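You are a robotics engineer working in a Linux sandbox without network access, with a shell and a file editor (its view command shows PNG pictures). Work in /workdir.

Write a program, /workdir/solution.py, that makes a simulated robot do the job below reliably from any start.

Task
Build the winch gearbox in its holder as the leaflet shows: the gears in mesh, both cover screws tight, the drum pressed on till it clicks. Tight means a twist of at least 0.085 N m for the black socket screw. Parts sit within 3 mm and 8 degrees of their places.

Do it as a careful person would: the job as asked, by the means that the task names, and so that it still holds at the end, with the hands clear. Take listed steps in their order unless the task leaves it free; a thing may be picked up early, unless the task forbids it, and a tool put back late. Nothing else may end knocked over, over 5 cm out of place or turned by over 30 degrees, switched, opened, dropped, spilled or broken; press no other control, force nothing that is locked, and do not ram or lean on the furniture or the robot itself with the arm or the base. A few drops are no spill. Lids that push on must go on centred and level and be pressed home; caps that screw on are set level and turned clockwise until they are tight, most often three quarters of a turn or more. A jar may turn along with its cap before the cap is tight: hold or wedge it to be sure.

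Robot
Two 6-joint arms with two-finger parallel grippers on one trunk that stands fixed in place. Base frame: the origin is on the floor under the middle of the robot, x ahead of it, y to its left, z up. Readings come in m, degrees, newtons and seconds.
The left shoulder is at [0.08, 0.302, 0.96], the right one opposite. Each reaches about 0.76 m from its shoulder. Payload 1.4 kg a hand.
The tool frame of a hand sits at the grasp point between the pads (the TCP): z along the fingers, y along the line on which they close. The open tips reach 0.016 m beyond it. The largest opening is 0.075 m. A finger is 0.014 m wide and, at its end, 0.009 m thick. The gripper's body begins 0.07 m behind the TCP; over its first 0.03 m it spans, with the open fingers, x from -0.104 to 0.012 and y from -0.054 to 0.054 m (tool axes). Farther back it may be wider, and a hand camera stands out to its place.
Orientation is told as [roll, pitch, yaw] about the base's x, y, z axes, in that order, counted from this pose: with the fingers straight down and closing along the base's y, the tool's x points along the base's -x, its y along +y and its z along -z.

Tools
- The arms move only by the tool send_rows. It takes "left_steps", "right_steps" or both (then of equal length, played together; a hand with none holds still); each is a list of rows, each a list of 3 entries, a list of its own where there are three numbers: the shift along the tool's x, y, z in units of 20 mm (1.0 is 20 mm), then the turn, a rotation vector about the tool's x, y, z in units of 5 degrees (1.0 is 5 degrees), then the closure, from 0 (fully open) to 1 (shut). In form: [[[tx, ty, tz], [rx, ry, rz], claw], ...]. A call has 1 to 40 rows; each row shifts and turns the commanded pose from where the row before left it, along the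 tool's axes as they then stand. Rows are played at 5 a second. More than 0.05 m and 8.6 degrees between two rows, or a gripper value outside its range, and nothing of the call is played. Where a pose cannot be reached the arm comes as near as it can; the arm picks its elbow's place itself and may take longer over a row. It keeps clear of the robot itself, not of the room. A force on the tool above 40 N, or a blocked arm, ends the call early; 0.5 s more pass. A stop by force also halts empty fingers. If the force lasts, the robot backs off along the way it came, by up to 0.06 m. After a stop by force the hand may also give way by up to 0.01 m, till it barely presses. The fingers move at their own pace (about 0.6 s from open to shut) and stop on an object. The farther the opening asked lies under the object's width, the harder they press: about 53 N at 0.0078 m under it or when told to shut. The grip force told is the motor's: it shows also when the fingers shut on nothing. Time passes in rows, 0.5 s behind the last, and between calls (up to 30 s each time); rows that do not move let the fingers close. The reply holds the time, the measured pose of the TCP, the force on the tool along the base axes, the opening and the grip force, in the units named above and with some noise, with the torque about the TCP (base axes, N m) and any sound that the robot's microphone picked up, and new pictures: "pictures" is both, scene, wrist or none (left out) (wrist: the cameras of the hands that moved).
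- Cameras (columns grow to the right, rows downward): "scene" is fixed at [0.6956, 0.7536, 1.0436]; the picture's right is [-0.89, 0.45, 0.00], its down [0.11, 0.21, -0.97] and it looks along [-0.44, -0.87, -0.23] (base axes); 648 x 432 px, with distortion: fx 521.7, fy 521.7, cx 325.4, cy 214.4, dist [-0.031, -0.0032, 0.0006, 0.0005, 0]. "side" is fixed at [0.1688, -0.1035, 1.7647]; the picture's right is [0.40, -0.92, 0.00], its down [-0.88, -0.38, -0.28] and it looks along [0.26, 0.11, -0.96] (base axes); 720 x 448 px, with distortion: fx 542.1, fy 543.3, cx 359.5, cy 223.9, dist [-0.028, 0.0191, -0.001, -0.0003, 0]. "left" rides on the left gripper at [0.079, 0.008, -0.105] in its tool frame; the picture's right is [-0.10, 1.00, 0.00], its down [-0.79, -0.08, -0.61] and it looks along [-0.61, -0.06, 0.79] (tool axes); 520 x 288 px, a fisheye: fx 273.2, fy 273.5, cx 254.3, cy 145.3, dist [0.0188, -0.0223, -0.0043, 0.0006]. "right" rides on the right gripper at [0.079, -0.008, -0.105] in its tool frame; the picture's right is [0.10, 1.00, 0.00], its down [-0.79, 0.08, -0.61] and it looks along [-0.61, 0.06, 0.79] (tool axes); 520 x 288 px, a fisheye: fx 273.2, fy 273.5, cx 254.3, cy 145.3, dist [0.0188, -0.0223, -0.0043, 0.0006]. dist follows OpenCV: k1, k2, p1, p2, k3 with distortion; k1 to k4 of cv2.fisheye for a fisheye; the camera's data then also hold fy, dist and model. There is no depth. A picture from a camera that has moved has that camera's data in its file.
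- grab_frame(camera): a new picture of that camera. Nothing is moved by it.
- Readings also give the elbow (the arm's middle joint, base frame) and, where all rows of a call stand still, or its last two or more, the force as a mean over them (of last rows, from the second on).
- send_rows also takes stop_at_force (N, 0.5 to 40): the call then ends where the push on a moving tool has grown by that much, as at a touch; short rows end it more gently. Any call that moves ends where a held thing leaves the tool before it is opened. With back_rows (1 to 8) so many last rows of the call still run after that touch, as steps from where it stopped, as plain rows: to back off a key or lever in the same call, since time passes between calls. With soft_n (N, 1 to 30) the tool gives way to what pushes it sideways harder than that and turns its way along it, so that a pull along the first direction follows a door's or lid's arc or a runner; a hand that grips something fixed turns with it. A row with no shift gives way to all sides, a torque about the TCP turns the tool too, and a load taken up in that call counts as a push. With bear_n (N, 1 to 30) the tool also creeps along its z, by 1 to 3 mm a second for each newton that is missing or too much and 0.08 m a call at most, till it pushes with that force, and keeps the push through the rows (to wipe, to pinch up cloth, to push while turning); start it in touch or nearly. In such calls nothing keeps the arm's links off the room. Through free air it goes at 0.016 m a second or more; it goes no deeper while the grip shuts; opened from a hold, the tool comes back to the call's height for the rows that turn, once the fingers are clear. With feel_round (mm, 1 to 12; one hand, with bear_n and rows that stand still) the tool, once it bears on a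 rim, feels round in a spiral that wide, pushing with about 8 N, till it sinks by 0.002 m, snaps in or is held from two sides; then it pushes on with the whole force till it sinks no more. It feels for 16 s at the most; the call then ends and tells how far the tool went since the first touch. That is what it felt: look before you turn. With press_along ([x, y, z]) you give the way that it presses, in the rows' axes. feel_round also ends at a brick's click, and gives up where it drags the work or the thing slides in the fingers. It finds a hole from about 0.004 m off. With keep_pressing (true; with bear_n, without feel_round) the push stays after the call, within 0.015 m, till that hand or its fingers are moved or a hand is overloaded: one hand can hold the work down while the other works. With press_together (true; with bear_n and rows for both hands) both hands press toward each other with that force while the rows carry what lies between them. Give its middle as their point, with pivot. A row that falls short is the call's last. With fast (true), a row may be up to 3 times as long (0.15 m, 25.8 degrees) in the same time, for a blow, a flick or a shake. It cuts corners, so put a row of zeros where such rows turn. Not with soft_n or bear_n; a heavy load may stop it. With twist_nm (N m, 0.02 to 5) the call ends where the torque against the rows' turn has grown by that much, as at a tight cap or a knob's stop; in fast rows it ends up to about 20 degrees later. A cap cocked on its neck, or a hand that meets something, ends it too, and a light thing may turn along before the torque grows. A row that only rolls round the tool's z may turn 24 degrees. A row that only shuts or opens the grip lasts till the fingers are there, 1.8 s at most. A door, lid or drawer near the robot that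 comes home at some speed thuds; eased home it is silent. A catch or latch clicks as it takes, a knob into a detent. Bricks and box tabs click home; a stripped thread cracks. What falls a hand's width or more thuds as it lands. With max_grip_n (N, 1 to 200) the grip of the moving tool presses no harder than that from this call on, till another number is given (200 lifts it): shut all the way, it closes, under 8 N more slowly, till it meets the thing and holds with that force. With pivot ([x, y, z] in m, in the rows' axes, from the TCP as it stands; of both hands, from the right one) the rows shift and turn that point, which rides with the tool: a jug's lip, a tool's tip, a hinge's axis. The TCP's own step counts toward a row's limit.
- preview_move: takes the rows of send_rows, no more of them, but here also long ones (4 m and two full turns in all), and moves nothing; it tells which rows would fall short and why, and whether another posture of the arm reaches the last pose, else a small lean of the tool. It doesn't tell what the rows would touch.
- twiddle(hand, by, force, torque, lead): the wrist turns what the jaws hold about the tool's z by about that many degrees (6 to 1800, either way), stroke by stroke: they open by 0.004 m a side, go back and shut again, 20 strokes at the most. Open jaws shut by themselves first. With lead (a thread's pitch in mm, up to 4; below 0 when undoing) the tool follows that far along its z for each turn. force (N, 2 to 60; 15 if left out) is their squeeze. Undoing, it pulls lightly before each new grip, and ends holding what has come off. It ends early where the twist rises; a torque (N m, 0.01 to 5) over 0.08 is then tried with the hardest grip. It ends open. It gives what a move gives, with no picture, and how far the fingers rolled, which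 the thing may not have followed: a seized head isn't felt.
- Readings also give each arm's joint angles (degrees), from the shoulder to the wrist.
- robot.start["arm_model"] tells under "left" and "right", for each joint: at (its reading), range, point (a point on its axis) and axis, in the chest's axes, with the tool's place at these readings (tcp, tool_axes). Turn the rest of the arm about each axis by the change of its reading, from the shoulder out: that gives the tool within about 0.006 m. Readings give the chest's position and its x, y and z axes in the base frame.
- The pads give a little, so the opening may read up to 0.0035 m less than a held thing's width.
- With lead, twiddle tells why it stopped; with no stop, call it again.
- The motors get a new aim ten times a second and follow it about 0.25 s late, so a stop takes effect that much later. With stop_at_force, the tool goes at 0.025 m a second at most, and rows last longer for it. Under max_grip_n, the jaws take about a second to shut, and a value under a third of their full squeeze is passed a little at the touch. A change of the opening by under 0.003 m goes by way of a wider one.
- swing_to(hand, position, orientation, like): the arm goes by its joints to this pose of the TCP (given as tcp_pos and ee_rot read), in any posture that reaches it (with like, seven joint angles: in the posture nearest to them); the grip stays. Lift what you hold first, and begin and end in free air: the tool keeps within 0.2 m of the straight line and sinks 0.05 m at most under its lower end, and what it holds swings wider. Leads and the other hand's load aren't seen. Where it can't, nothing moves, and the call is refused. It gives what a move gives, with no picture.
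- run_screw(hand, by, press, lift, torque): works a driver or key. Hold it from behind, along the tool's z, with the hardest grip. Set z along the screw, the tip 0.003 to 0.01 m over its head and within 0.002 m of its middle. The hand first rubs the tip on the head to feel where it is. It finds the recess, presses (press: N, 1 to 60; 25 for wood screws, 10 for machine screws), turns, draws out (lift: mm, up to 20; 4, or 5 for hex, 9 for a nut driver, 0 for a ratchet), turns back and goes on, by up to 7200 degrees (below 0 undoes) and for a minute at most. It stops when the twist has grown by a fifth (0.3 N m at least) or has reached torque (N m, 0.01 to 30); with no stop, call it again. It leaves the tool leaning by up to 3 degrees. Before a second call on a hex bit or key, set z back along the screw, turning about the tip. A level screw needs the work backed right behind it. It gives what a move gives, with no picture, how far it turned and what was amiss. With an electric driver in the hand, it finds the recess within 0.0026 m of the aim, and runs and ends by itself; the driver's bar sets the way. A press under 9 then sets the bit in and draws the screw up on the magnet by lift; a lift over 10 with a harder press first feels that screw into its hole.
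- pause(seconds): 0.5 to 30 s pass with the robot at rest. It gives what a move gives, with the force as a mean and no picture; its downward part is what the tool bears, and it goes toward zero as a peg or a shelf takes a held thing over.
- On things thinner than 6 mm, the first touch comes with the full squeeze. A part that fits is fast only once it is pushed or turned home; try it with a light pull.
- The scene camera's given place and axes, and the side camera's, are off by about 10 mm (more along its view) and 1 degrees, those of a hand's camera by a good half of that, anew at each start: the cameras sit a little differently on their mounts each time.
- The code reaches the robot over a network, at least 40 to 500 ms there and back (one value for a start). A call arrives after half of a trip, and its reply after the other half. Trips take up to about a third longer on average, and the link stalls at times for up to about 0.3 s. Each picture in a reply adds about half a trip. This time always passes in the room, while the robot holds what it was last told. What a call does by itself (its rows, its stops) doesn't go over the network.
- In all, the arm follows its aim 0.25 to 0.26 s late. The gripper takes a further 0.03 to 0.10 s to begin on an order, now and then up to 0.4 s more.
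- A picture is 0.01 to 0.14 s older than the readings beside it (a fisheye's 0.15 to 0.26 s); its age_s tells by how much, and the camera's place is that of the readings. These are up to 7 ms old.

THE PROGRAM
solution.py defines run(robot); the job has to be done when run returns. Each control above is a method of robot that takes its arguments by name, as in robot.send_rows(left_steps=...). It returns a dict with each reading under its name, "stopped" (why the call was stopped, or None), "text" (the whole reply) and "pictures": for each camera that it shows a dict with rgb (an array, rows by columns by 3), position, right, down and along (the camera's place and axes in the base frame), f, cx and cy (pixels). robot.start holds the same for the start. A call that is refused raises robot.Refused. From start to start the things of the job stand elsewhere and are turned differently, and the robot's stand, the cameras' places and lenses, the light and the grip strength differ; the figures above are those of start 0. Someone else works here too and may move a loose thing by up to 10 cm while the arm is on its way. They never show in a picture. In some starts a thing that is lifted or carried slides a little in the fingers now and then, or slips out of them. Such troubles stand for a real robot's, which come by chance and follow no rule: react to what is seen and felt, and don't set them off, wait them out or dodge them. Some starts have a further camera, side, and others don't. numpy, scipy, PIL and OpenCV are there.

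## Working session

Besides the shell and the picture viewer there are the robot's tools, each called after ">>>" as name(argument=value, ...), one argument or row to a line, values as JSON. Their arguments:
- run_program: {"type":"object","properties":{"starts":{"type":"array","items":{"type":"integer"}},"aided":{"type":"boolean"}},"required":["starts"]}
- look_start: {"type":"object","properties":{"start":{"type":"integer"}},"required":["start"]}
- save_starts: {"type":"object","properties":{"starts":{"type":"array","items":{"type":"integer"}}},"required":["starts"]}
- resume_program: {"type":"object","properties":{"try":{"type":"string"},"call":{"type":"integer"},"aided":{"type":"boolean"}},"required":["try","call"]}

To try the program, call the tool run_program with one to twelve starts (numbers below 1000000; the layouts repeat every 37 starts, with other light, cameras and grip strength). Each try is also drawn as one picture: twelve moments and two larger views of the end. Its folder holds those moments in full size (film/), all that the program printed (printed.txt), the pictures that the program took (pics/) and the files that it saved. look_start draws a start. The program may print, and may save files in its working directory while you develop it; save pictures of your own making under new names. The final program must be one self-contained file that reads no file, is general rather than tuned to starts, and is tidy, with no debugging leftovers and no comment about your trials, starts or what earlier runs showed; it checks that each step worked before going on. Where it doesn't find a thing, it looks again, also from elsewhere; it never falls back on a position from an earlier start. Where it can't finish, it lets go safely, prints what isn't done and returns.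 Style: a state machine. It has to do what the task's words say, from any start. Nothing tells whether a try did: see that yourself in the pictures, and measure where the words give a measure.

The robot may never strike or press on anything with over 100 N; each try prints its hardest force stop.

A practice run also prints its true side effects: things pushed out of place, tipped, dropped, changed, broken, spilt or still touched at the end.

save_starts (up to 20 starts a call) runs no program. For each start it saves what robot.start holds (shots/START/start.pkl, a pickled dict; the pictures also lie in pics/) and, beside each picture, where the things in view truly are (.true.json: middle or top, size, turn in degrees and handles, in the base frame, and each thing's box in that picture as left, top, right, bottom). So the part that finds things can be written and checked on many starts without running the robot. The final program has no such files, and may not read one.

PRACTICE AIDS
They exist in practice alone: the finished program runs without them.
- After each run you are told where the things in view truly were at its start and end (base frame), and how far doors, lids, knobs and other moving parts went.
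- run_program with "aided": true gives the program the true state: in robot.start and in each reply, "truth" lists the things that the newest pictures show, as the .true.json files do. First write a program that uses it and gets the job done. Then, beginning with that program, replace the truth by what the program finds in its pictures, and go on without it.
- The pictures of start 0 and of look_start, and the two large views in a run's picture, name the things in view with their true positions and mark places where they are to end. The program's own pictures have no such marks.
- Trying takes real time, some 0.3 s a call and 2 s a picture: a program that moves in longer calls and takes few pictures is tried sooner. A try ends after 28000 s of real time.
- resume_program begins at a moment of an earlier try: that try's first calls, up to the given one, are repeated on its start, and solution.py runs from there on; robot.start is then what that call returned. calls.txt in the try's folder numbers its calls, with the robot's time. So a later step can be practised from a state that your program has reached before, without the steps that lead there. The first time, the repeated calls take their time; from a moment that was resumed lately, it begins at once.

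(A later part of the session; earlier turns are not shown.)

```bash
cd /workdir; cat src/f_bench.py
```

```text
# --------------------------------------------------------------------------
# Finding what is on the table
# --------------------------------------------------------------------------

WOOD = ('beech', 'table', 'bronze')
DARK = ('black', 'grey')
STEEL = ('grey', 'white', 'black', 'glass')
COLOURS_OF = {'bush': ('bronze',), 'short shaft': STEEL, 'long shaft': STEEL, 'spacer': DARK,
              'orange gear': ('orange',), 'pinion': ('white',), 'blue gear': ('blue',),
              'cover': ('glass',), 'screw': DARK, 'drum': ('red',)}
CELL = 2 * MM
CELLS = np.stack(np.meshgrid(*(c + (np.arange(n // 2) + 0.5) * CELL for c, n in zip(Relief.CORNER, Relief.SIZE)),
                             [0.0], indexing='ij'), -1)[:, :, 0]


def cell_of(points):
    return tuple(np.clip(((points[..., :2] - Relief.CORNER) / CELL).astype(int), 0, np.array(CELLS.shape[:2]) - 1).T)


class Thing:
    """A part of the gearbox, and where it is."""

    def __init__(self, kind, pose):
        self.kind, self.pose = kind, pose
        self.examined = False       # whether it has been measured from two sides where it is

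    @property
    def shape(self):
        return SHAPES[self.kind]

    def solids(self):
        return [self.pose @ solid for solid in self.shape.solids()]

    @property
    def middle(self):
        return self.pose @ at((0, 0), self.shape.height / 2)

    @property
    def underside(self):
        return (self.pose @ self.shape.skin())[:, 2].min()

    @property
    def lean(self):
        return np.degrees(np.arccos(np.clip(self.pose.R[2, 2], -1, 1)))

    @property
    def upright(self):
        return self.lean < 8

    def on_level(self, z):
        return Thing(self.kind, self.pose.shifted(UP * (z - self.underside)))

    def rested(self, z=TABLE):
        """Itself as it will lie when it is let go on a level face."""
        lean = min(LEANS[self.kind], key=lambda lean: abs(lean - self.lean))
        x, y, _ = self.pose.R[:, 2]
        return laid(self.kind, self.middle, np.degrees(np.arctan2(-y, -x)) if lean else self.pose.yaw, lean).on_level(z)

    def reverse(self):
        """Takes its other end for its foot."""
        self.pose = self.pose @ Pose([0, 0, self.shape.height], turn([np.pi, 0, 0]))

    def likeness(self, shot):
        return likeness(shot, self.solids(), COLOURS_OF[self.kind])


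def laid(kind, middle, yaw, lean):
    """A thing whose foot is swung from under its middle toward the heading yaw."""
    R = spin(yaw) @ turn([0, -np.radians(lean), 0])
    return Thing(kind, Pose(middle - R[:, 2] * SHAPES[kind].height / 2, R))


def bearings(kind, middle, leans):
    """A thing of this kind in all the ways in which it could lie with these leans."""
    return [laid(kind, middle, yaw, lean) for lean in leans for yaw in range(0, 360, 30 if lean % 180 else 360)]


def likeness(shot, solids, colours):
    """How well a silhouette agrees with the pixels of these colours, from 0 to 1.

    Also gives how many of its pixels are in view, their share, and how far the colours lie off it.
    """
    corners = shot.project(np.concatenate(solids))
    low = np.maximum(corners.min(0) - 8, 0).astype(int)
    high = np.minimum(corners.max(0) + 9, shot.hidden.shape[::-1]).astype(int)
    if (high - low < 12).any():
        return 0.0, 0, 0, np.zeros(2)
    crop = np.s_[low[1]:high[1], low[0]:high[0]]
    whole = shot.paint(solids)[crop]
    inside = whole & ~shot.hidden[crop]
    own = shot.coloured(colours, crop) & grown(whole, 4)
    if inside.sum() < 0.25 * whole.sum() or not (own & inside).any():
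        return 0.0, 0, 0, np.zeros(2)
    found = own | (inside & shot.coloured(STEEL, crop))
    offset = np.mean(np.nonzero(found), 1) - np.mean(np.nonzero(inside), 1)
    score = (found & inside).sum() / (found | inside).sum() * min(1, 1.6 * own[inside].mean())
    return score, inside.sum(), inside.sum() / whole.sum(), offset[::-1]


def agreement(shots, solids, colours):
    """The likeness in the two best of the pictures that show the solids large enough."""
    scores = [score * min(1, pixels / 60) for score, pixels, *_ in (likeness(s, solids, colours) for s in shots)]
    return np.mean(sorted(scores)[-2:])


def centred(shot, thing):
    """The thing, shifted on its level till it lies on its colour in the picture."""
    for _ in range(3):
        middle = thing.middle
        way = shot.on_level(shot.project(middle) + thing.likeness(shot)[3], middle[2]) - middle
        thing = Thing(thing.kind, thing.pose.shifted(way))
    return thing


def shaft_fit(shot, pose, doubt):
    """A shaft's pose in the block, the share of its edges found, and that of a long one's upper end."""
    pose, share = align(shot, above(SHAPES['short shaft'], BLOCK_TOP - HOLE_FLOOR + 2 * MM), pose,
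                        freedom((0.7, 0.7, 0), (doubt, doubt, 0)), 1.5)
    upper = above(SHAPES['long shaft'], SHAPES['short shaft'].height + 3 * MM)
    return pose, share, align(shot, upper, pose, freedom((0.3, 0.3, 0)))[1]


def match(shots, thing):
    """How well a thing agrees with all of these pictures."""
    scores = [score * np.sqrt(share) for score, _, share, _ in (thing.likeness(shot) for shot in shots)]
    return sum(scores) / (len(shots) + 0.3) - max(0, TABLE - thing.underside) / 0.02


def climb(shots, thing, free):
    """The pose near the thing's that agrees best with the pictures; if free, also in height and lean."""
    def moved(terms):
        return laid(thing.kind, terms[:3], *terms[3:])

    terms = np.r_[thing.middle, thing.pose.yaw, thing.lean]
    steps = np.diag([MM, MM, MM * free, 5 * (free or thing.lean % 179 > 1), 5 * free])
    score = match(shots, thing)
    for scale in (3, 3, 1.5, 1.5, 0.7, 0.7, 0.3):
        for step in [way * step * scale for step in steps[steps.any(1)] for way in (1, -1)]:
            while (better := match(shots, moved(terms + step))) > score:
                score, terms = better, terms + step
    yaw, lean = terms[3], wrap(terms[4])
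    return laid(thing.kind, terms[:3], yaw + 180 * (lean < 0), abs(lean))


def edge_share(shots, thing):
    """The share of its edges that the nearest pictures show."""
    return np.mean([align(shot, thing.shape.outline, centred(shot, thing).pose, freedom(shifts=(1, 1, 0)))[1]
                    for shot in nearest_views(shots, thing.middle[None])] or [0])


def top_view(shots, colours, z, farthest=0.5):
    """For each of CELLS, the share of the views that show these colours at that height; -1 if none."""
    votes, total = np.zeros((2,) + CELLS.shape[:2], np.float32)
    for shot in shots:
        way = CELLS + (UP * z - shot.pose.p)
        near = (norm(way) < farthest) & (way @ shot.pose.R[:, 2] > 0.5 * norm(way))
        uv = shot.project(way[near] + shot.pose.p)
        seen = shot.shows(uv)
        near[near] = seen
        u, v = np.rint(uv[seen]).astype(int).T
        weight = norm(way[near]) ** -3
        votes[near] += weight * shot.coloured(colours)[v, u]
        total[near] += weight
    return np.where(total > 0, votes / (total + 1e-9), -1)


def find_slab(view, half):
    """The level frame of the rectangle that stands out best in a top view, and how well."""
    reach = int((norm(half) + 0.012) / CELL)
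    spots = np.dstack(np.meshgrid(*[np.arange(-reach, reach + 1) * CELL] * 2, indexing='ij'))
    best = Pose([0, 0, TABLE]), 0.0
    for yaw in range(-90, 90, 3):
        beyond = (abs(spots @ spin(yaw)[:2, :2]) - half).max(2)
        inside, around = beyond < 0, (beyond > 0) & (beyond < 0.01)
        merit = cv2.filter2D(np.maximum(view, 0), -1, np.float32(inside / inside.sum() - around / around.sum()))
        if merit.max() > best[1]:
            best = Pose(at(CELLS[np.unravel_index(merit.argmax(), merit.shape)], TABLE), spin(yaw)), merit.max()
    return best


def nearest_views(shots, points):
    """The two pictures that show the points best."""
    rated = [(shot.shows(shot.project(points)).mean(), norm(shot.pose.p - points.mean(0)), shot) for shot in shots]
    return [shot for share, _, shot in sorted(rated, key=lambda r: r[1] / (r[0] ** 2 + 1e-6))[:2] if share > 0.5]


def fit_slab(shots, outline, pose, turns=(0, 180)):
    """The best fit of an outline near a rough pose, which may be the wrong way round."""
    fits = []
    for yaw in turns:
        fit, shares = Pose(pose.p, spin(yaw) @ pose.R), [0.0]
        for k, shot in enumerate(nearest_views(shots, pose @ outline(UP)[0])):
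            fit, share = align(shot, outline, fit, freedom((0, 0, 2), (3, 3, 0)), 0 if k else 2.5)
            shares.append(share)
        fits.append((fit, np.mean(shares[1:] or shares)))
    return max(fits, key=lambda fit: fit[1])


def find_case(shots):
    pose, merit = find_slab(top_view(shots, ('purple',), TABLE + FLOOR, 0.35), CASE_HALF)
    if merit < 0.3:
        return None
    pose, share = fit_slab(shots, case_outline, pose)
    filled = max(likeness(shot, [pose @ solid for solid in CASE_SOLIDS], ('purple',))[0] for shot in shots)
    return pose if share > 0.5 and filled > 0.8 else None


def covers(pose, half, point):
    return (abs((pose.inv() @ point)[:2]) < half).all()


class Bench:
    """The table as far as it is known: the case, the parts, and all that is in the way."""

    def __init__(self):
        self.case = self.block = self.rest = None
        self.loose, self.fitted = [], []
        self.ground = np.zeros(CELLS.shape[:2], np.uint8)
        self.mat = self.bare = np.zeros(CELLS.shape[:2], bool)

    def fixtures(self):
        groups = (self.case, CASE_SOLIDS + HOLDER), (self.block, [BLOCK, KEY_STEM, KEY_HANDLE]), (self.rest, REST_BARS)
        return [TRUNK] + [pose @ solid for pose, solids in groups if pose for solid in solids]

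    def relief(self, without=()):
        things = [thing for thing in self.loose + self.fitted if thing not in without]
        return Relief(self.ground, self.fixtures() + [solid for thing in things for solid in thing.solids()])

    def of_kind(self, kind):
        return [thing for thing in self.loose if thing.kind == kind]

    def at_place(self, place):
        """The fitted parts on the axis at this place of the case."""
        axis = self.case @ at((0, place), 0)
        return [thing for thing in self.fitted if norm((thing.pose.p - axis)[:2]) < 4 * MM]

    def with_moved(self, thing, there):
        """The bench as it would be with a loose thing at another place."""
        bench = copy.copy(self)
        bench.loose = [there if other is thing else other for other in self.loose]
        return bench

    def swap_names(self, thing, kind):
        """The thing has proved to be of this kind, so one that was taken for such is of its kind."""
        others = self.of_kind(kind)
        if others:
            others[0].kind, others[0].pose = thing.kind, Pose(at(others[0].middle, others[0].underside))
        thing.kind = kind
        self.loose.append(self.loose.pop(self.loose.index(thing)))

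    def find_again(self, shots, lost):
        """Looks for one thing in new pictures; whether it was found."""
        self.loose = [thing for thing in self.loose if thing is not lost]
        if lost.kind == 'cover':
            found = self.sight_cover(shots)
        else:
            found = lost.kind in SHAFTS and self.sightings(shots, [lost.kind]) or self.sight_fallen(shots, lost.kind)
        if found:
            lost.pose = found[0].pose
        self.loose.append(lost)
        return bool(found)

    def read(self, shots, wanted):
        """Takes in a round of pictures. wanted are the kinds of the parts that are not fitted yet."""
        self.read_ground(shots)
        self.read_block(shots)
        self.loose = self.sight_cover(shots) if 'cover' in wanted else []
        self.loose += self.sightings(shots, wanted)
        for kind in wanted:
            if kind != 'cover' and len(self.of_kind(kind)) < wanted.count(kind):
                self.loose += self.sight_fallen(shots, kind)

    def read_block(self, shots):
        """The block is found by the red key that stands at one of its ends."""
        key = find_slab(top_view(shots, ('red',), TABLE + KEY_HANDLE[:, 2].mean()), KEY_HANDLE.max(0)[:2] - (0, KEY_HOLE))[0]
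        guesses = [key @ Pose([0, 0, 0], spin(yaw + half)) @ Pose([0, -KEY_HOLE, 0])
                   for yaw in (-6, -3, 0, 3, 6) for half in (0, 180)]
        fits = [fit_slab(shots, block_outline, guess, (0,)) for guess in guesses + [self.block] if guess]
        pose, share = max(fits, key=lambda fit: fit[1] + agreement(shots, [fit[0] @ BLOCK], WOOD))
        if share > 0.25:
            self.block = pose

    def shafts_in_block(self, shots):
        """A rating for each length of shaft in each hole of the block that holds one."""
        for y in BLOCK_HOLES:
            pose = Pose(self.block @ at((0, y), HOLE_FLOOR))
            fits = [shaft_fit(shot, pose, 1) for shot in nearest_views(shots, pose.p[None] + UP * 0.04)]
            if fits and np.mean([fit[1] for fit in fits]) > 0.42:
                yield 1.5, Thing('short shaft', pose)
                yield 1.5 + np.mean([fit[2] for fit in fits]), Thing('long shaft', pose)

    def sight_cover(self, shots):
        """The cover, on its rest or flat on the table."""
        found = []
        for z in (REST_TOP, 0) if self.rest else (REST_TOP,):
            pose, merit = find_slab(top_view(shots, ('glass',), TABLE + z + 4 * MM), CASE_HALF)
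            if merit > 0.3:
                found.append(fit_slab(shots, SHAPES['cover'].outline, pose.shifted(UP * z)))
        if not found:
            return []
        pose = max(found, key=lambda fit: fit[1])[0]
        if pose.p[2] > TABLE + REST_TOP / 2:
            self.rest = pose.shifted(-UP * REST_TOP)
        return [Thing('cover', pose)]

    def read_ground(self, shots):
        """Maps the mat, the bare table, and the height of the large things that stand on it.

        Dark things count as boxes; white ones, like the leaflet, rise away from the robot.
        """
        teal, wood, dark, white = (top_view(shots, colours, MAT) for colours in
                                   (('mat',), ('table', 'beech'), DARK, ('white',)))
        _, patches, stats, _ = cv2.connectedComponentsWithStats(np.uint8(grown(grown(teal > 0.5, -2), 4)))
        if len(stats) < 2:
            raise Trouble('the cutting mat is not in view')
        self.mat = grown(patches == 1 + stats[1:, cv2.CC_STAT_AREA].argmax(), -2)
        self.bare = self.mat | (wood > 0.3)
        near, right = np.percentile(CELLS[self.bare][:, :2], 0.3, axis=0)
        other = (teal >= 0) & (teal + wood < 0.12) & (CELLS[..., 0] > near + 0.015) & (CELLS[..., 1] > right + 0.015)
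        boxes = grown(grown(other & (dark > 0.5), -9), 9)
        _, patches = cv2.connectedComponents(np.uint8(grown(grown(other & ~boxes, -7), 7)))
        slopes = (np.bincount(patches.ravel(), white.ravel() > 0.6) * CELL ** 2 > 0.003)[patches] & (patches > 0)
        depth = np.zeros(slopes.shape)
        for k in range(1, len(depth)):
            depth[k] = np.where(slopes[k] | ((teal[k] < 0) & (depth[k - 1] > 0)), depth[k - 1] + CELL, 0)
        heights = np.maximum(np.where(depth > 0, 1.45 * depth + 8 * MM, 0), grown(boxes, 13) * 0.08)
        self.ground = np.minimum(heights / MM, 255).astype(np.uint8)

    def floor_at(self, point):
        """The height on which a part stands at this point; None where none is to be expected."""
        for cover in self.of_kind('cover'):
            if covers(cover.pose, CASE_HALF - 2 * MM, point):
                return cover.pose.p[2] + cover.shape.height
        if covers(self.case, HOLDER_HALF, point) or (self.block and covers(self.block, BLOCK_HALF, point)):
            return None
        return TABLE

    def on_table(self, thing):
        """Whether the thing has bare table around it, or stands on the cover."""
        around = ring(thing.shape.radius + 9 * MM, 0, 24, thing.middle)[0]
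        return thing.pose.p[2] > TABLE + 5 * MM or self.bare[cell_of(around)].mean() > 0.45

    def blobs(self, shots, kind):
        """Places for a thing of this kind under the blobs of its colour, each with its nearest picture."""
        shape, found = SHAPES[kind], []
        floors = {TABLE} | {cover.pose.p[2] + cover.shape.height for cover in self.of_kind('cover')}
        for shot in shots:
            mask = grown(grown(shot.coloured(COLOURS_OF[kind]), 1), -1)
            _, _, stats, centres = cv2.connectedComponentsWithStats(np.uint8(mask))
            for z in floors:
                feet = shot.on_level(centres[1:], z + shape.height / 2) - UP * shape.height / 2
                away = norm(feet - shot.pose.p)
                size = stats[1:, cv2.CC_STAT_AREA] * (away / shot.focal[0]) ** 2
                size /= shape.radius * (1.8 * shape.radius + shape.height)
                for k in np.nonzero((away < 0.42) & (size > 0.25) & (size < 2.5))[0]:
                    thing = Thing(kind, Pose(at(feet[k], z)))
                    if self.floor_at(thing.pose.p) == z and self.on_table(thing):
                        found.append((away[k] / min(size[k], 0.7), thing, shot))
        kept = []
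        for _, thing, shot in sorted(found, key=lambda blob: blob[0]):
            if sum(norm(thing.pose.p - other.pose.p) < 6 * MM for other, _ in kept) < 2:
                kept.append((thing, shot))
        return kept

    def sightings(self, shots, wanted):
        """The likeliest places of the wanted parts as they are laid out, apart from the known things."""
        rated = list(self.shafts_in_block(shots)) if self.block else []
        for kind in sorted(set(wanted) - {'cover', *SHAFTS}):
            for thing, shot in self.blobs(shots, kind):
                for bearing in bearings(kind, thing.middle, LEANS[kind][:2 if kind == 'screw' else 1]):
                    guess = centred(shot, bearing.on_level(thing.pose.p[2]))
                    if guess.likeness(shot)[0] < 0.35:
                        continue
                    colour = agreement(shots, guess.solids(), COLOURS_OF[kind])
                    if colour > 0.3:
                        rated.append((edge_share(shots, guess) + 0.3 * colour - 0.05 * (not guess.upright), guess))
        found, wanted = [], list(wanted)
        for score, thing in sorted(rated, key=lambda pair: -pair[0]):
            apart = all(norm((thing.middle - other.middle)[:2]) > thing.shape.radius + other.shape.radius
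                        for other in found + self.loose if other.kind != 'cover')
            if score > 0.35 and apart and thing.kind in wanted:
                wanted.remove(thing.kind)
                found.append(thing)
        return found

    def without_known(self, shot):
        """The picture with the colours of what is known to be there hidden."""
        pale = ('grey', 'white', 'glass')
        groups = [(thing.solids(), pale if thing.kind == 'cover' else COLOURS_OF[thing.kind] + STEEL)
                  for thing in self.loose + self.fitted]
        for pose, solids, colours in ((self.case, HOLDER, STEEL), (self.block, [BLOCK], WOOD), (self.rest, REST_BARS, WOOD),
                                      (self.block, [KEY_STEM, KEY_HANDLE], STEEL + ('red',))):
            if pose:
                groups.append(([pose @ ((s[:, None] + s) / 2).reshape(-1, 3) for s in solids], colours))
        plain = copy.copy(shot)
        plain.labels = shot.labels
        for solids, colours in groups:
            plain.hidden = plain.hidden | grown(shot.paint(solids), 2) & shot.coloured(colours)
        return plain

    def spots_of(self, shots, kind):
        """Points over the table at which the pictures agree on a blob of this kind's colour."""
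        shape, spots = SHAPES[kind], []
        table = grown(grown(self.bare, 25), -25) & (self.ground == 0)
        masks = [grown(grown(shot.coloured(COLOURS_OF[kind]), -1), 1) for shot in shots]
        blurred = [cv2.GaussianBlur(np.float32(mask), (0, 0), 2.5) for mask in masks]
        for shot, mask in zip(shots, masks):
            _, _, stats, centres = cv2.connectedComponentsWithStats(np.uint8(mask))
            for area, centre in zip(stats[1:, cv2.CC_STAT_AREA], centres[1:]):
                points = shot.on_level(centre, TABLE + np.arange(3, 60, 2) * MM)
                away = norm(points[0] - shot.pose.p)
                size = area * (away / shot.focal[0]) ** 2 / (shape.radius * (1.8 * shape.radius + shape.height))
                if away < 0.42 and 0.2 < size < 3 and table[cell_of(points[0])]:
                    support = sum(sample(image, view.project(points)[None])[0] * view.shows(view.project(points))
                                  for view, image in zip(shots, blurred)) - 3 * (points[:, 2] - TABLE)
                    spots.append((support.max() * min(size, 0.7), points[support.argmax()]))
        kept = []
        for _, spot in sorted(spots, key=lambda spot: -spot[0]):
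            if all(norm(spot - other) > 6 * MM for other in kept):
                kept.append(spot)
        return kept[:8]

    def sight_fallen(self, shots, kind):
        """A part that may lie anywhere and in any way, in a list; that is empty if none is in view."""
        relief, rated = self.relief(), []
        shots = [self.without_known(shot) for shot in shots]
        for spot in self.spots_of(shots, kind):
            views = sorted((shot for shot in shots if shot.shows(shot.project(spot))
                            and relief.seen(shot.pose.p, spot[None] + UP * 3 * MM)),
                           key=lambda shot: norm(shot.pose.p - spot))[:3]
            guesses = []
            for z in {TABLE, relief.under(spot, 1)} if views else ():
                for lean in LEANS[kind]:
                    starts = [centred(views[0], thing.on_level(z)) for thing in bearings(kind, spot, [lean])]
                    guesses.append(climb(views, max(starts, key=lambda thing: match(views, thing)), False))
            rated += [(match(views, thing) + edge_share(views, thing) - 0.04 * (not thing.upright), thing) for thing in guesses]
            if len(views) > 1:
                starts = bearings(kind, spot, LEANS[kind])
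                thing = climb(views, max(starts, key=lambda thing: match(views, thing)), True)
                if relief.under(thing.pose @ thing.shape.skin(), 2).max() > max(thing.underside, TABLE) + 3 * MM:
                    rated.append((match(views, thing) + edge_share(views, thing) - 0.12, thing))
        return [thing for score, thing in sorted(rated, key=lambda pair: -pair[0])[:1] if score > 0.7]
```

```bash
cd /workdir; cat src/h_job.py
```

```text
# --------------------------------------------------------------------------
# The job
# --------------------------------------------------------------------------

# Views as (x, y, z, yaw, tilt) for the left hand, mirrored for the right. The first are for
# finding the case; in the survey, x and y count from the case.
OVERVIEWS = ((0.25, 0.02, 0.92, -15, -10), (0.33, 0.06, 0.88, -15, -10), (0.36, 0.0, 0.92, -40, 0),
             (0.28, 0.12, 0.92, -10, -10))
SURVEY = ((-0.11, 0.06, 0.88, -10, -15), (0.01, 0.06, 0.87, -15, -10), (0.13, 0.11, 0.88, -15, 15),
          (0.14, 0.25, 0.88, 25, 5), (0.09, 0.32, 0.87, -60, -15), (0.0, 0.20, 0.87, 30, -15),
          (-0.10, 0.25, 0.88, 0, -15))
PARK = (0.24, 0.43, 0.95, 0, 0)

# For each gear: degrees from one tooth to the next, and the way along the case that leads
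# away from what it could come to rest on.
TEETH = {'orange gear': (12, 1), 'pinion': (36, 1), 'blue gear': (12, -1)}
ON_SHAFT = ('spacer', 'orange gear', 'pinion', 'blue gear', 'cover', 'drum')
WIDE = ('orange gear', 'blue gear', 'drum')     # these hide the case when they are close over it
SEATED = 2.5 * MM                           # how far over its seat a part may seem to stop
SCREW_HOME = 38 * MM                        # the height of a tight screw's foot
RUN_DOWN = 1300                             # degrees from a screw's first thread to its seat
TIGHT = 0.13                                # N m, with room for the errors of the reading
MOST_PRESS = 26                             # N on the drum
MOST_TOUCHES = 18                           # in one search for a hole
MOST_TROUBLES = 8                           # in one step
MOST_PLANS = 20                             # in one step


def view_of(arm, view, origin=(0.0, 0.0)):
    x, y, z, yaw, tilt = view
    side = SIDE[arm.hand]
    return within_reach(arm, Pose([origin[0] + x, origin[1] + side * y, z], attitude(side * yaw, tilt)))


class Job:
    """The state machine: each state is a method that returns the next state."""

    def __init__(self, robot):
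        self.robot = robot
        self.arms = [Arm(robot, hand) for hand in HANDS]
        self.arm = self.arms[1]
        self.bench = Bench()
        self.todo = list(LEAFLET)
        self.plan = None
        self.thing = None           # the part that is being worked on
        self.held = None            # the pose of the part in the hand, in the tool frame
        self.target = None          # the pose in which that part is about to enter
        self.lightly = True         # whether the joints' friction lets the hand feel a light touch
        self.troubles = self.plans = 0

    def run(self):
        state = self.orient
        while state:
            try:
                state = state()
            except (Trouble, self.robot.Refused) as trouble:
                print(f'{state.__name__}: {trouble}')
                self.troubles += 1
                state = None if state == self.finish else self.recover if self.troubles < MOST_TROUBLES else self.finish
        for step in self.todo:
            print(f'not done: the {step.kind}')

    # ---- moving ----

    def use(self, arm):
        """Makes this the working arm, with the other one out of its way."""
        if arm is not self.arm:
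            self.travel(view_of(self.arm, PARK))
            self.arm = arm

    def way_to(self, goal):
        """Poses that take the hand up, over everything, and down to a goal."""
        arm, start = self.arm, self.arm.pose
        skin = gripper_skin(round(max(arm.width, OPENING * (1 - arm.claw)), 2))
        if self.held:
            skin = np.r_[skin, self.held @ self.thing.shape.skin()]
        over = way_over(arm, start, goal, self.bench.relief(), skin)
        rise, fall = way_up(arm, start, over[0].p[2]), way_up(arm, goal, over[-1].p[2])
        return rise[1:] + over + fall[::-1]

    def travel(self, goal):
        arm = self.arm
        stopped = arm.move(*self.way_to(goal), step=0.04, learn=0.4)
        if stopped:
            raise Trouble(stopped)
        if norm(arm.pose.p - goal.p) > 0.015 or angle_between(arm.pose.R, goal.R) > 5:
            raise Trouble('the hand did not get to its place')

    def descend(self, pose):
        """Takes the open fingers down to a pose under them."""
        over = pose.shifted(UP * np.clip(self.arm.pose.p[2] - pose.p[2] - 2 * MM, 3 * MM, 0.02))
        if self.arm.move(over, pose, step=4 * MM, learn=0.7, stop_at_force=18):
            raise Trouble(f'the hand met something on the way down to the {self.thing.kind}')

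    def rise(self, height):
        self.arm.shift(UP * height, step=4 * MM)

    @property
    def part(self):
        """The pose of the part in the hand."""
        return self.arm.pose @ self.held

    @property
    def height(self):
        """How high over the table the foot of the part in the hand is."""
        return self.part.p[2] - TABLE

    def holding(self, pose, height):
        """The tool's pose with the held part on the upright line of a pose, at this height."""
        return Pose(at(pose.p, TABLE + height), pose.R) @ self.held.inv()

    def hop(self, height):
        """Lifts the held part straight to this height, and brings it onto the target's line there."""
        self.arm.move(self.holding(self.part, height), self.holding(self.target, height), step=3 * MM)

    def sink(self, seat, rim=None):
        """Lowers the held part to the height seat, or till it rests on the rim or on something else.

        The joints' friction can feel like a touch, so a stop at another height is tried more firmly.
        """
        for count in range(5):
            before = self.height
            self.arm.touch(before - seat + 6 * MM, 8 if self.lightly and not count else 12)
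            self.check_grip()
            stuck = count and self.height > before - MM
            if count and not stuck:
                self.lightly = False
            if stuck or self.height < seat + SEATED or (rim and abs(self.height - rim) < 2 * MM):
                break

    def close_on(self):
        before = self.arm.pose
        self.arm.set_opening(0, max_grip_n=200)
        self.check_grip()
        self.held = between_pads(self.thing, before.toward(self.arm.pose, 0.5))

    def check_grip(self):
        if abs(self.arm.width + 1.5 * MM - self.plan.width) > 2.8 * MM:
            raise Trouble(f'the fingers stand {self.arm.width / MM:.0f} mm apart on the {self.thing.kind}')

    def let_go(self):
        self.arm.set_opening(self.plan.width + LET_GO)
        self.held = None

    # ---- seeing ----

    def measure(self, shot, outline, pose, covariance, search=2.0):
        return align(shot, outline, pose, covariance, search)

    def see_thing(self, shot, doubt):
        """Measures the thing where it's thought to be, give or take doubt millimetres."""
        thing = self.thing
        if thing.kind in SHAFTS and thing.upright:
            pose, share, _ = shaft_fit(shot, thing.pose, doubt)
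            there = share > 0.4
        else:
            start = thing if thing.kind == 'cover' else centred(shot, thing)
            turns = 0, 0, 2 * (thing.kind == 'cover' or not thing.upright)
            pose, share = self.measure(shot, thing.shape.outline, start.pose, freedom(turns, (doubt, doubt, 0)))
            there = share > 0.15 and Thing(thing.kind, pose).likeness(shot)[0] > 0.25
        if there:
            thing.pose = pose
        elif not thing.examined:
            raise Trouble(f'the {thing.kind} is not where it was')

    def see_held(self, level):
        """Measures how the part sits in the hand while its foot rests on a known level."""
        shot = self.arm.look()
        pose = shot.tool @ self.held
        doubt = freedom((0.3, 0.5, 0.7), (1.3, 0.5, 0.1), spin(shot.tool.yaw))
        pose, share = self.measure(shot, self.thing.shape.outline, Pose(at(pose.p, level), pose.R), doubt)
        if share > 0.4:
            self.held = shot.tool.inv() @ pose

    def see_case(self, shot):
        pose, share = self.measure(shot, case_outline, self.bench.case, freedom((0, 0, 0.5), (0.7, 0.7, 0)), 2)
        if share > 0.4:
            self.bench.case = pose

    def is_screw(self, shot):
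        """Whether what was taken for the spacer from afar is a screw."""
        thing = self.thing
        screws = [screw.on_level(thing.underside) for screw in bearings('screw', thing.middle, LEANS['screw'][:2])]
        shares = [align(shot, guess.shape.outline, centred(shot, guess).pose, freedom(shifts=(1.5, 1.5, 0)), 2)[1]
                  for guess in [thing] + screws]
        return max(shares[1:]) > shares[0] + 0.12

    def views_from(self, poses):
        """Pictures from these poses, with the fingers open."""
        self.arm.claw, shots = 0.0, []
        for pose in poses:
            self.travel(pose)
            shots.append(self.arm.look())
        return shots

    def calibrate(self, pictures):
        """Finds the camera's place on the hand and the arm's errors; gives the located pictures."""
        arm = self.arm
        arm.mount = camera_on_tool(pictures, arm.nominal, arm.width)
        arm.correction = Correction(arm.hand)
        shots = [arm.look(picture) for picture in pictures]
        if self.bench.case:
            arm.correction.terms[16:] += max(SQUARES, key=lambda shift: agreement(
                shots, [self.bench.case.shifted(-shift) @ solid for solid in CASE_SOLIDS], ('purple',)))
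        return [arm.look(picture) for picture in pictures]

    # ---- states: finding things ----

    def orient(self):
        """Looks for the case from above."""
        self.use(self.arms[0])
        pictures = [self.robot.start['pictures'][self.arm.hand]]
        for view in OVERVIEWS:
            self.travel(view_of(self.arm, view))
            pictures.append(self.arm.snap())
            if len(pictures) > 2:
                self.bench.case = find_case(self.calibrate(pictures[::-1]))
                if self.bench.case:
                    return self.survey
        raise Trouble('the case is not in view')

    def survey(self):
        """Looks over the whole table with both hands."""
        shots = []
        for arm in sorted(self.arms, key=lambda arm: arm is not self.arm):
            self.use(arm)
            arm.claw = 0.0
            pictures = []
            for view in SURVEY:
                self.travel(view_of(arm, view, self.bench.case.p))
                pictures.append(arm.snap())
            shots += [arm.look(picture) for picture in pictures] if self.bench.block else self.calibrate(pictures)
        if not self.bench.fitted:
            self.bench.case = find_case(shots) or self.bench.case
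        self.bench.read(shots, [step.kind for step in self.todo])
        return self.choose

    def search(self):
        """Looks around the place where the thing was last."""
        arm, last = self.arm, self.thing.pose.p
        over = np.array([max(last[0], PORCH + 0.015), last[1], TABLE + 0.14])
        shots = self.views_from(within_reach(arm, Pose(over, attitude(yaw - swivel(arm, Pose(over)), -10)))
                                for yaw in (0, -60, 60))
        return self.examine if self.bench.find_again(shots, self.thing) else self.survey

    def examine(self):
        """Looks closely at the thing from two sides, to know how it lies and to take it unseen."""
        thing, self.plan = self.thing, None
        arm, poses = plan_views(self.arms, self.bench, thing)
        self.use(arm)
        shots = self.views_from(poses)
        thing.examined = self.bench.find_again(shots, thing)
        for shot in shots:
            self.see_thing(shot, 1.5)
        thing.examined = True
        return self.choose

    def choose(self):
        """Plans the next step of the leaflet, or what has to be done before it."""
        if not self.todo or self.plans >= MOST_PLANS:
            return self.finish
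        step, self.plan, self.thing = self.todo[0], None, None
        self.plans += 1
        if not self.bench.of_kind(step.kind):
            raise Trouble(f'the {step.kind} was not found')
        for self.thing in self.bench.of_kind(step.kind):
            if not self.thing.upright and not self.thing.examined:
                return self.examine
        self.plan = plan_step(self.arms, self.bench, step)
        self.thing = self.plan and self.plan.thing
        if not self.plan:
            raise Trouble(f'no way was found to take the {step.kind}')
        return self.examine if self.plan.blind and not self.thing.examined else self.approach

    # ---- states: handling a part ----

    def approach(self):
        """Goes over the thing, and makes sure that it is there."""
        plan, thing = self.plan, self.thing
        self.use(plan.arm)
        self.arm.claw = 1 - plan.opening / OPENING
        grasp, before = plan.grasp(), thing.pose.p
        clear = self.bench.relief().lift(grasp @ gripper_skin(plan.opening)) + 0.01
        over = within_reach(self.arm, grasp.shifted(UP * clear))
        if grasp.p[0] < PORCH and not self.arm.can_pass(self.way_to(over) + [grasp]):
            self.arm.barred.append(grasp)
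            return self.choose
        self.travel(over)
        shot = self.arm.look()
        if plan.blind:
            return self.grip
        if thing.kind == 'spacer' and self.is_screw(shot):
            self.bench.swap_names(thing, 'screw')
            return self.examine
        self.see_thing(shot, 2.5)
        return self.choose if norm(thing.pose.p - before) > 6 * MM else self.grip

    def grip(self):
        plan, thing = self.plan, self.thing
        self.descend(plan.grasp().shifted(UP * 7 * MM))
        shot = self.arm.look()
        if not plan.blind:
            self.see_thing(shot, 1)
        self.descend(plan.grasp())
        self.close_on()
        if thing.kind == 'cover':
            self.see_held(thing.pose.p[2])
        self.bench.loose.remove(thing)
        self.arm.clicked = False
        return self.carry

    def carry(self):
        """Brings the part over its place."""
        step, self.target = self.plan.step, self.plan.goal
        self.lightly = True
        clear = 0.015 if step is None else step.entry - step.seat + (0.028 if step.kind in WIDE else 0.015)
        self.travel(within_reach(self.arm, self.target.shifted(UP * clear) @ self.held.inv()))
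        self.check_grip()
        if step is None:
            return self.set_down
        self.see_case(self.arm.look())
        self.target = Pose(self.bench.case @ at((0, step.place), 0),
                           self.bench.case.R if step.kind == 'cover' else self.target.R)
        self.arm.move(self.holding(self.target, step.entry + 4 * MM), step=2 * MM, learn=0.7)
        return self.thread

    def set_down(self):
        """Leaves the part on the mat."""
        thing, level = self.thing, self.plan.goal.p[2] - TABLE
        self.sink(level)
        if self.height > level + 8 * MM:
            raise Trouble(f'the {thing.kind} did not get down to the mat')
        left = Thing(thing.kind, self.part)
        thing.pose, thing.examined = left.rested().pose, False
        self.let_go()
        self.bench.loose.append(thing)
        return self.choose if left.upright else self.examine

    def thread(self):
        """Finds the hole or the shaft with light touches, each beside those that missed."""
        step, middle = self.plan.step, self.target
        hunt, proud = Hunt(self.arm.pose.yaw), 0.0
        for _ in range(MOST_TOUCHES):
            self.target = middle.shifted(hunt.best())
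            self.hop(max(self.height + 6 * MM, step.entry + 9 * MM))
            self.sink(step.seat, step.entry)
            touched = self.part
            if step.kind == 'bush' and not self.entered():
                self.twist_in()
            if self.entered():
                return self.press if step.kind == 'drum' else self.seat
            hunt.missed(touched.p - middle.p)
            before, proud = proud, touched.p[2] - TABLE - step.entry
            if min(before, proud) > SEATED:     # the part has slid in the fingers
                self.held = self.arm.pose.inv() @ self.part.shifted(-UP * min(before, proud))
                proud = 0.0
        raise Trouble(f'the {step.kind} does not go in')

    def entered(self):
        step = self.plan.step
        return self.height < (step.entry - 4.5 * MM if step.kind in ON_SHAFT else step.entry - 7.5 * MM
                              if step.kind in SHAFTS else step.seat + SEATED)

    def twist_in(self):
        """Presses a bush on the rim of its bore, turning it to and fro."""
        step = self.plan.step
        for depth in (4.5 * MM, 2 * MM):
            if self.height > step.entry - 3.5 * MM:
                self.arm.wiggle(self.part.p, [7, 14, 7, 0, -7, -14, -7, 0], depth)
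        if step.seat + SEATED / 2 < self.height < step.entry - 3.5 * MM:
            self.sink(step.seat)

    def seat(self):
        """Lowers the part to its seat. A gear that stands on the teeth of its mate is turned a little."""
        step, first = self.plan.step, self.target
        pitch, away = TEETH.get(step.kind, (0, 0))
        for count in range(1, 7 if pitch else 4):
            if self.height < step.seat + SEATED:
                break
            self.target = Pose(first.p + self.bench.case.R[:, 1] * away * 0.7 * MM,
                               spin(wrap(count * 0.382, 1) * pitch) @ first.R)
            self.hop(self.height + 5 * MM)
            self.sink(step.seat, step.seat + 9 * MM)
        return self.release

    def press(self):
        """Presses the drum on till it clicks."""
        arm = self.arm
        for _ in range(10):
            if arm.clicked or arm.force[2] > MOST_PRESS:
                break
            arm.shift(-UP * 2 * MM, step=MM, settle=2)
        return self.release

    def release(self):
        step, thing = self.plan.step, self.thing
        seated = self.height < step.seat + SEATED
        thing.pose = self.bench.case @ Pose([0, step.place, step.seat])
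        self.let_go()
        self.bench.fitted.append(thing)
        return self.inspect if seated else self.feel

    def feel(self):
        """Presses with the fingertips on a part that may not be home, and so feels how high it stands."""
        step, thing, arm = self.plan.step, self.thing, self.arm
        thing.pose = self.bench.case @ Pose([0, step.place, step.seat])
        home = tips_at(thing.pose @ at((0, 0), thing.shape.height), attitude(arm.pose.yaw, np.clip(arm.pose.tilt, -7, 10)))
        over, slack = step.entry - step.seat + 4 * MM, (7.5 if step.kind == 'screw' else 3.5) * MM
        self.rise(max(home.p[2] + over - arm.pose.p[2], MM))
        arm.set_opening(9 * MM if step.kind in ON_SHAFT else 0)
        self.travel(home.shifted(UP * over))
        arm.touch(over + slack + 3.5 * MM, 7)
        proud = arm.pose.p[2] - home.p[2]
        self.rise(6 * MM)
        if proud < -slack:
            self.bench.fitted.remove(thing)
            raise Trouble(f'the {thing.kind} is not at its place')
        if proud < SEATED:
            return self.fasten
        thing.pose = thing.pose.shifted(UP * proud)
        return self.take_again

    def take_again(self):
        """Grips a part that stands too high where it is, to seat it once more."""
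        plan, thing, arm = self.plan, self.thing, self.arm
        self.troubles += 1
        if self.troubles >= MOST_TROUBLES:
            raise Trouble(f'the {thing.kind} does not go down to its seat')
        plan.width = GRIPS[thing.kind].width
        arm.set_opening(plan.width + LET_GO)
        self.descend(grasp_of(thing, arm.pose.yaw - thing.pose.yaw, arm.pose.tilt))
        self.close_on()
        self.bench.fitted.remove(thing)
        self.target = thing.pose
        return self.press if thing.kind == 'drum' else self.seat

    def inspect(self):
        """Sees whether the part has stayed where it belongs. In doubt, the fingers have to feel it."""
        thing = self.thing
        self.rise(0.03)
        shot = self.arm.look()
        self.see_case(shot)
        share = self.measure(shot, thing.shape.outline, thing.pose, freedom((1, 1, 0.5), (0.5, 0.5, 1)), 2)[1]
        return self.fasten if max(share, thing.likeness(shot)[0]) > 0.3 else self.feel

    def fasten(self):
        if self.thing.kind == 'drum' and not self.arm.clicked:
            return self.take_again
        return self.tighten if self.thing.kind == 'screw' else self.done

    def tighten(self):
        """Runs the screw down with a light grip on its head, and twists it tight with the full grip."""
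        screw, opening = self.thing, GRIPS['screw'].width + LET_GO
        arm, first, last = plan_turning(self.arms, self.bench, screw)
        sweep, middle = min(first - last, 120), (first + last) / 2
        self.use(arm)
        arm.claw = 1 - opening / OPENING
        self.travel(head_grasp(screw, middle).shifted(UP * 0.02))
        self.see_case(arm.look())
        screw.pose = self.bench.case @ Pose([0, self.plan.step.place, self.plan.step.seat])
        self.descend(head_grasp(screw, middle).shifted(UP * 9 * MM))
        self.descend(head_grasp(screw, middle))
        stops = 0
        for turned in np.arange(0, 2 * RUN_DOWN, sweep):
            arm.roll(wrap(arm.pose.yaw - middle) - sweep / 2, 20, opening)
            arm.move(head_grasp(screw, middle + sweep / 2), learn=0.4)
            if turned < RUN_DOWN:
                arm.roll(sweep, 12, 0, max_grip_n=15)
                self.check_grip()
                continue
            arm.set_opening(0, max_grip_n=200)
            self.check_grip()
            stops += 'torque' in (arm.roll(sweep, 2, twist_nm=TIGHT) or '')
            if stops == 2:
                arm.set_opening(opening)
                return self.check_screw
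        raise Trouble('the screw does not get tight')

    def check_screw(self):
        """Sees whether the head of the screw is down on the cover."""
        screw = self.thing
        self.rise(0.025)
        shot = self.arm.look()
        self.see_case(shot)
        screw.pose = self.bench.case @ Pose([0, self.plan.step.place, SCREW_HOME])
        pose, share = self.measure(shot, above(screw.shape, 9 * MM), screw.pose, freedom((1, 1, 0), (0.3, 0.3, 2)))
        if share > 0.4 and pose.p[2] > screw.pose.p[2] + 2 * MM and self.troubles < 2:
            self.troubles += 1
            return self.tighten
        return self.done

    def done(self):
        self.todo.pop(0)
        self.troubles = self.plans = 0
        return self.choose

    # ---- states: when something went wrong, and the end ----

    def recover(self):
        """Sees what there is in the hand and in the case, and where to go on from there."""
        plan, thing, arm = self.plan, self.thing, self.arm
        if not self.bench.case:
            return self.orient
        if thing is None or plan is None and self.troubles % 2:
            for arm in self.arms:
                arm.barred = []
            return self.survey
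        if plan is None:
            return self.search
        if self.held and arm.width > plan.width - 4.5 * MM:
            return self.carry if thing.kind in SHAFTS else self.put_aside
        carried, self.held = self.held and self.part, None
        arm.set_opening(plan.opening)
        if carried:
            thing.pose = Pose(at(carried.p, TABLE))
            if plan.step and norm((carried.p - plan.goal.p)[:2]) < 6 * MM:
                self.bench.fitted.append(thing)
        if thing in self.bench.fitted:
            return self.feel
        if thing in self.bench.loose:
            arm.barred.append(plan.grasp())
        return self.search

    def put_aside(self):
        """Chooses a place on the mat for the part in the hand, so that it can be gripped anew."""
        plan = self.plan
        self.thing.pose = self.part
        goal = next(places_aside(plan, self.held, self.bench, self.bench.relief()), None)
        if goal:
            plan.goal, plan.step = goal, None
        return self.carry

    def finish(self):
        if self.held:
            self.arm.touch(self.height, 8)
            self.let_go()
        self.travel(view_of(self.arm, PARK))
        return None


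def run(robot):
    Job(robot).run()
```

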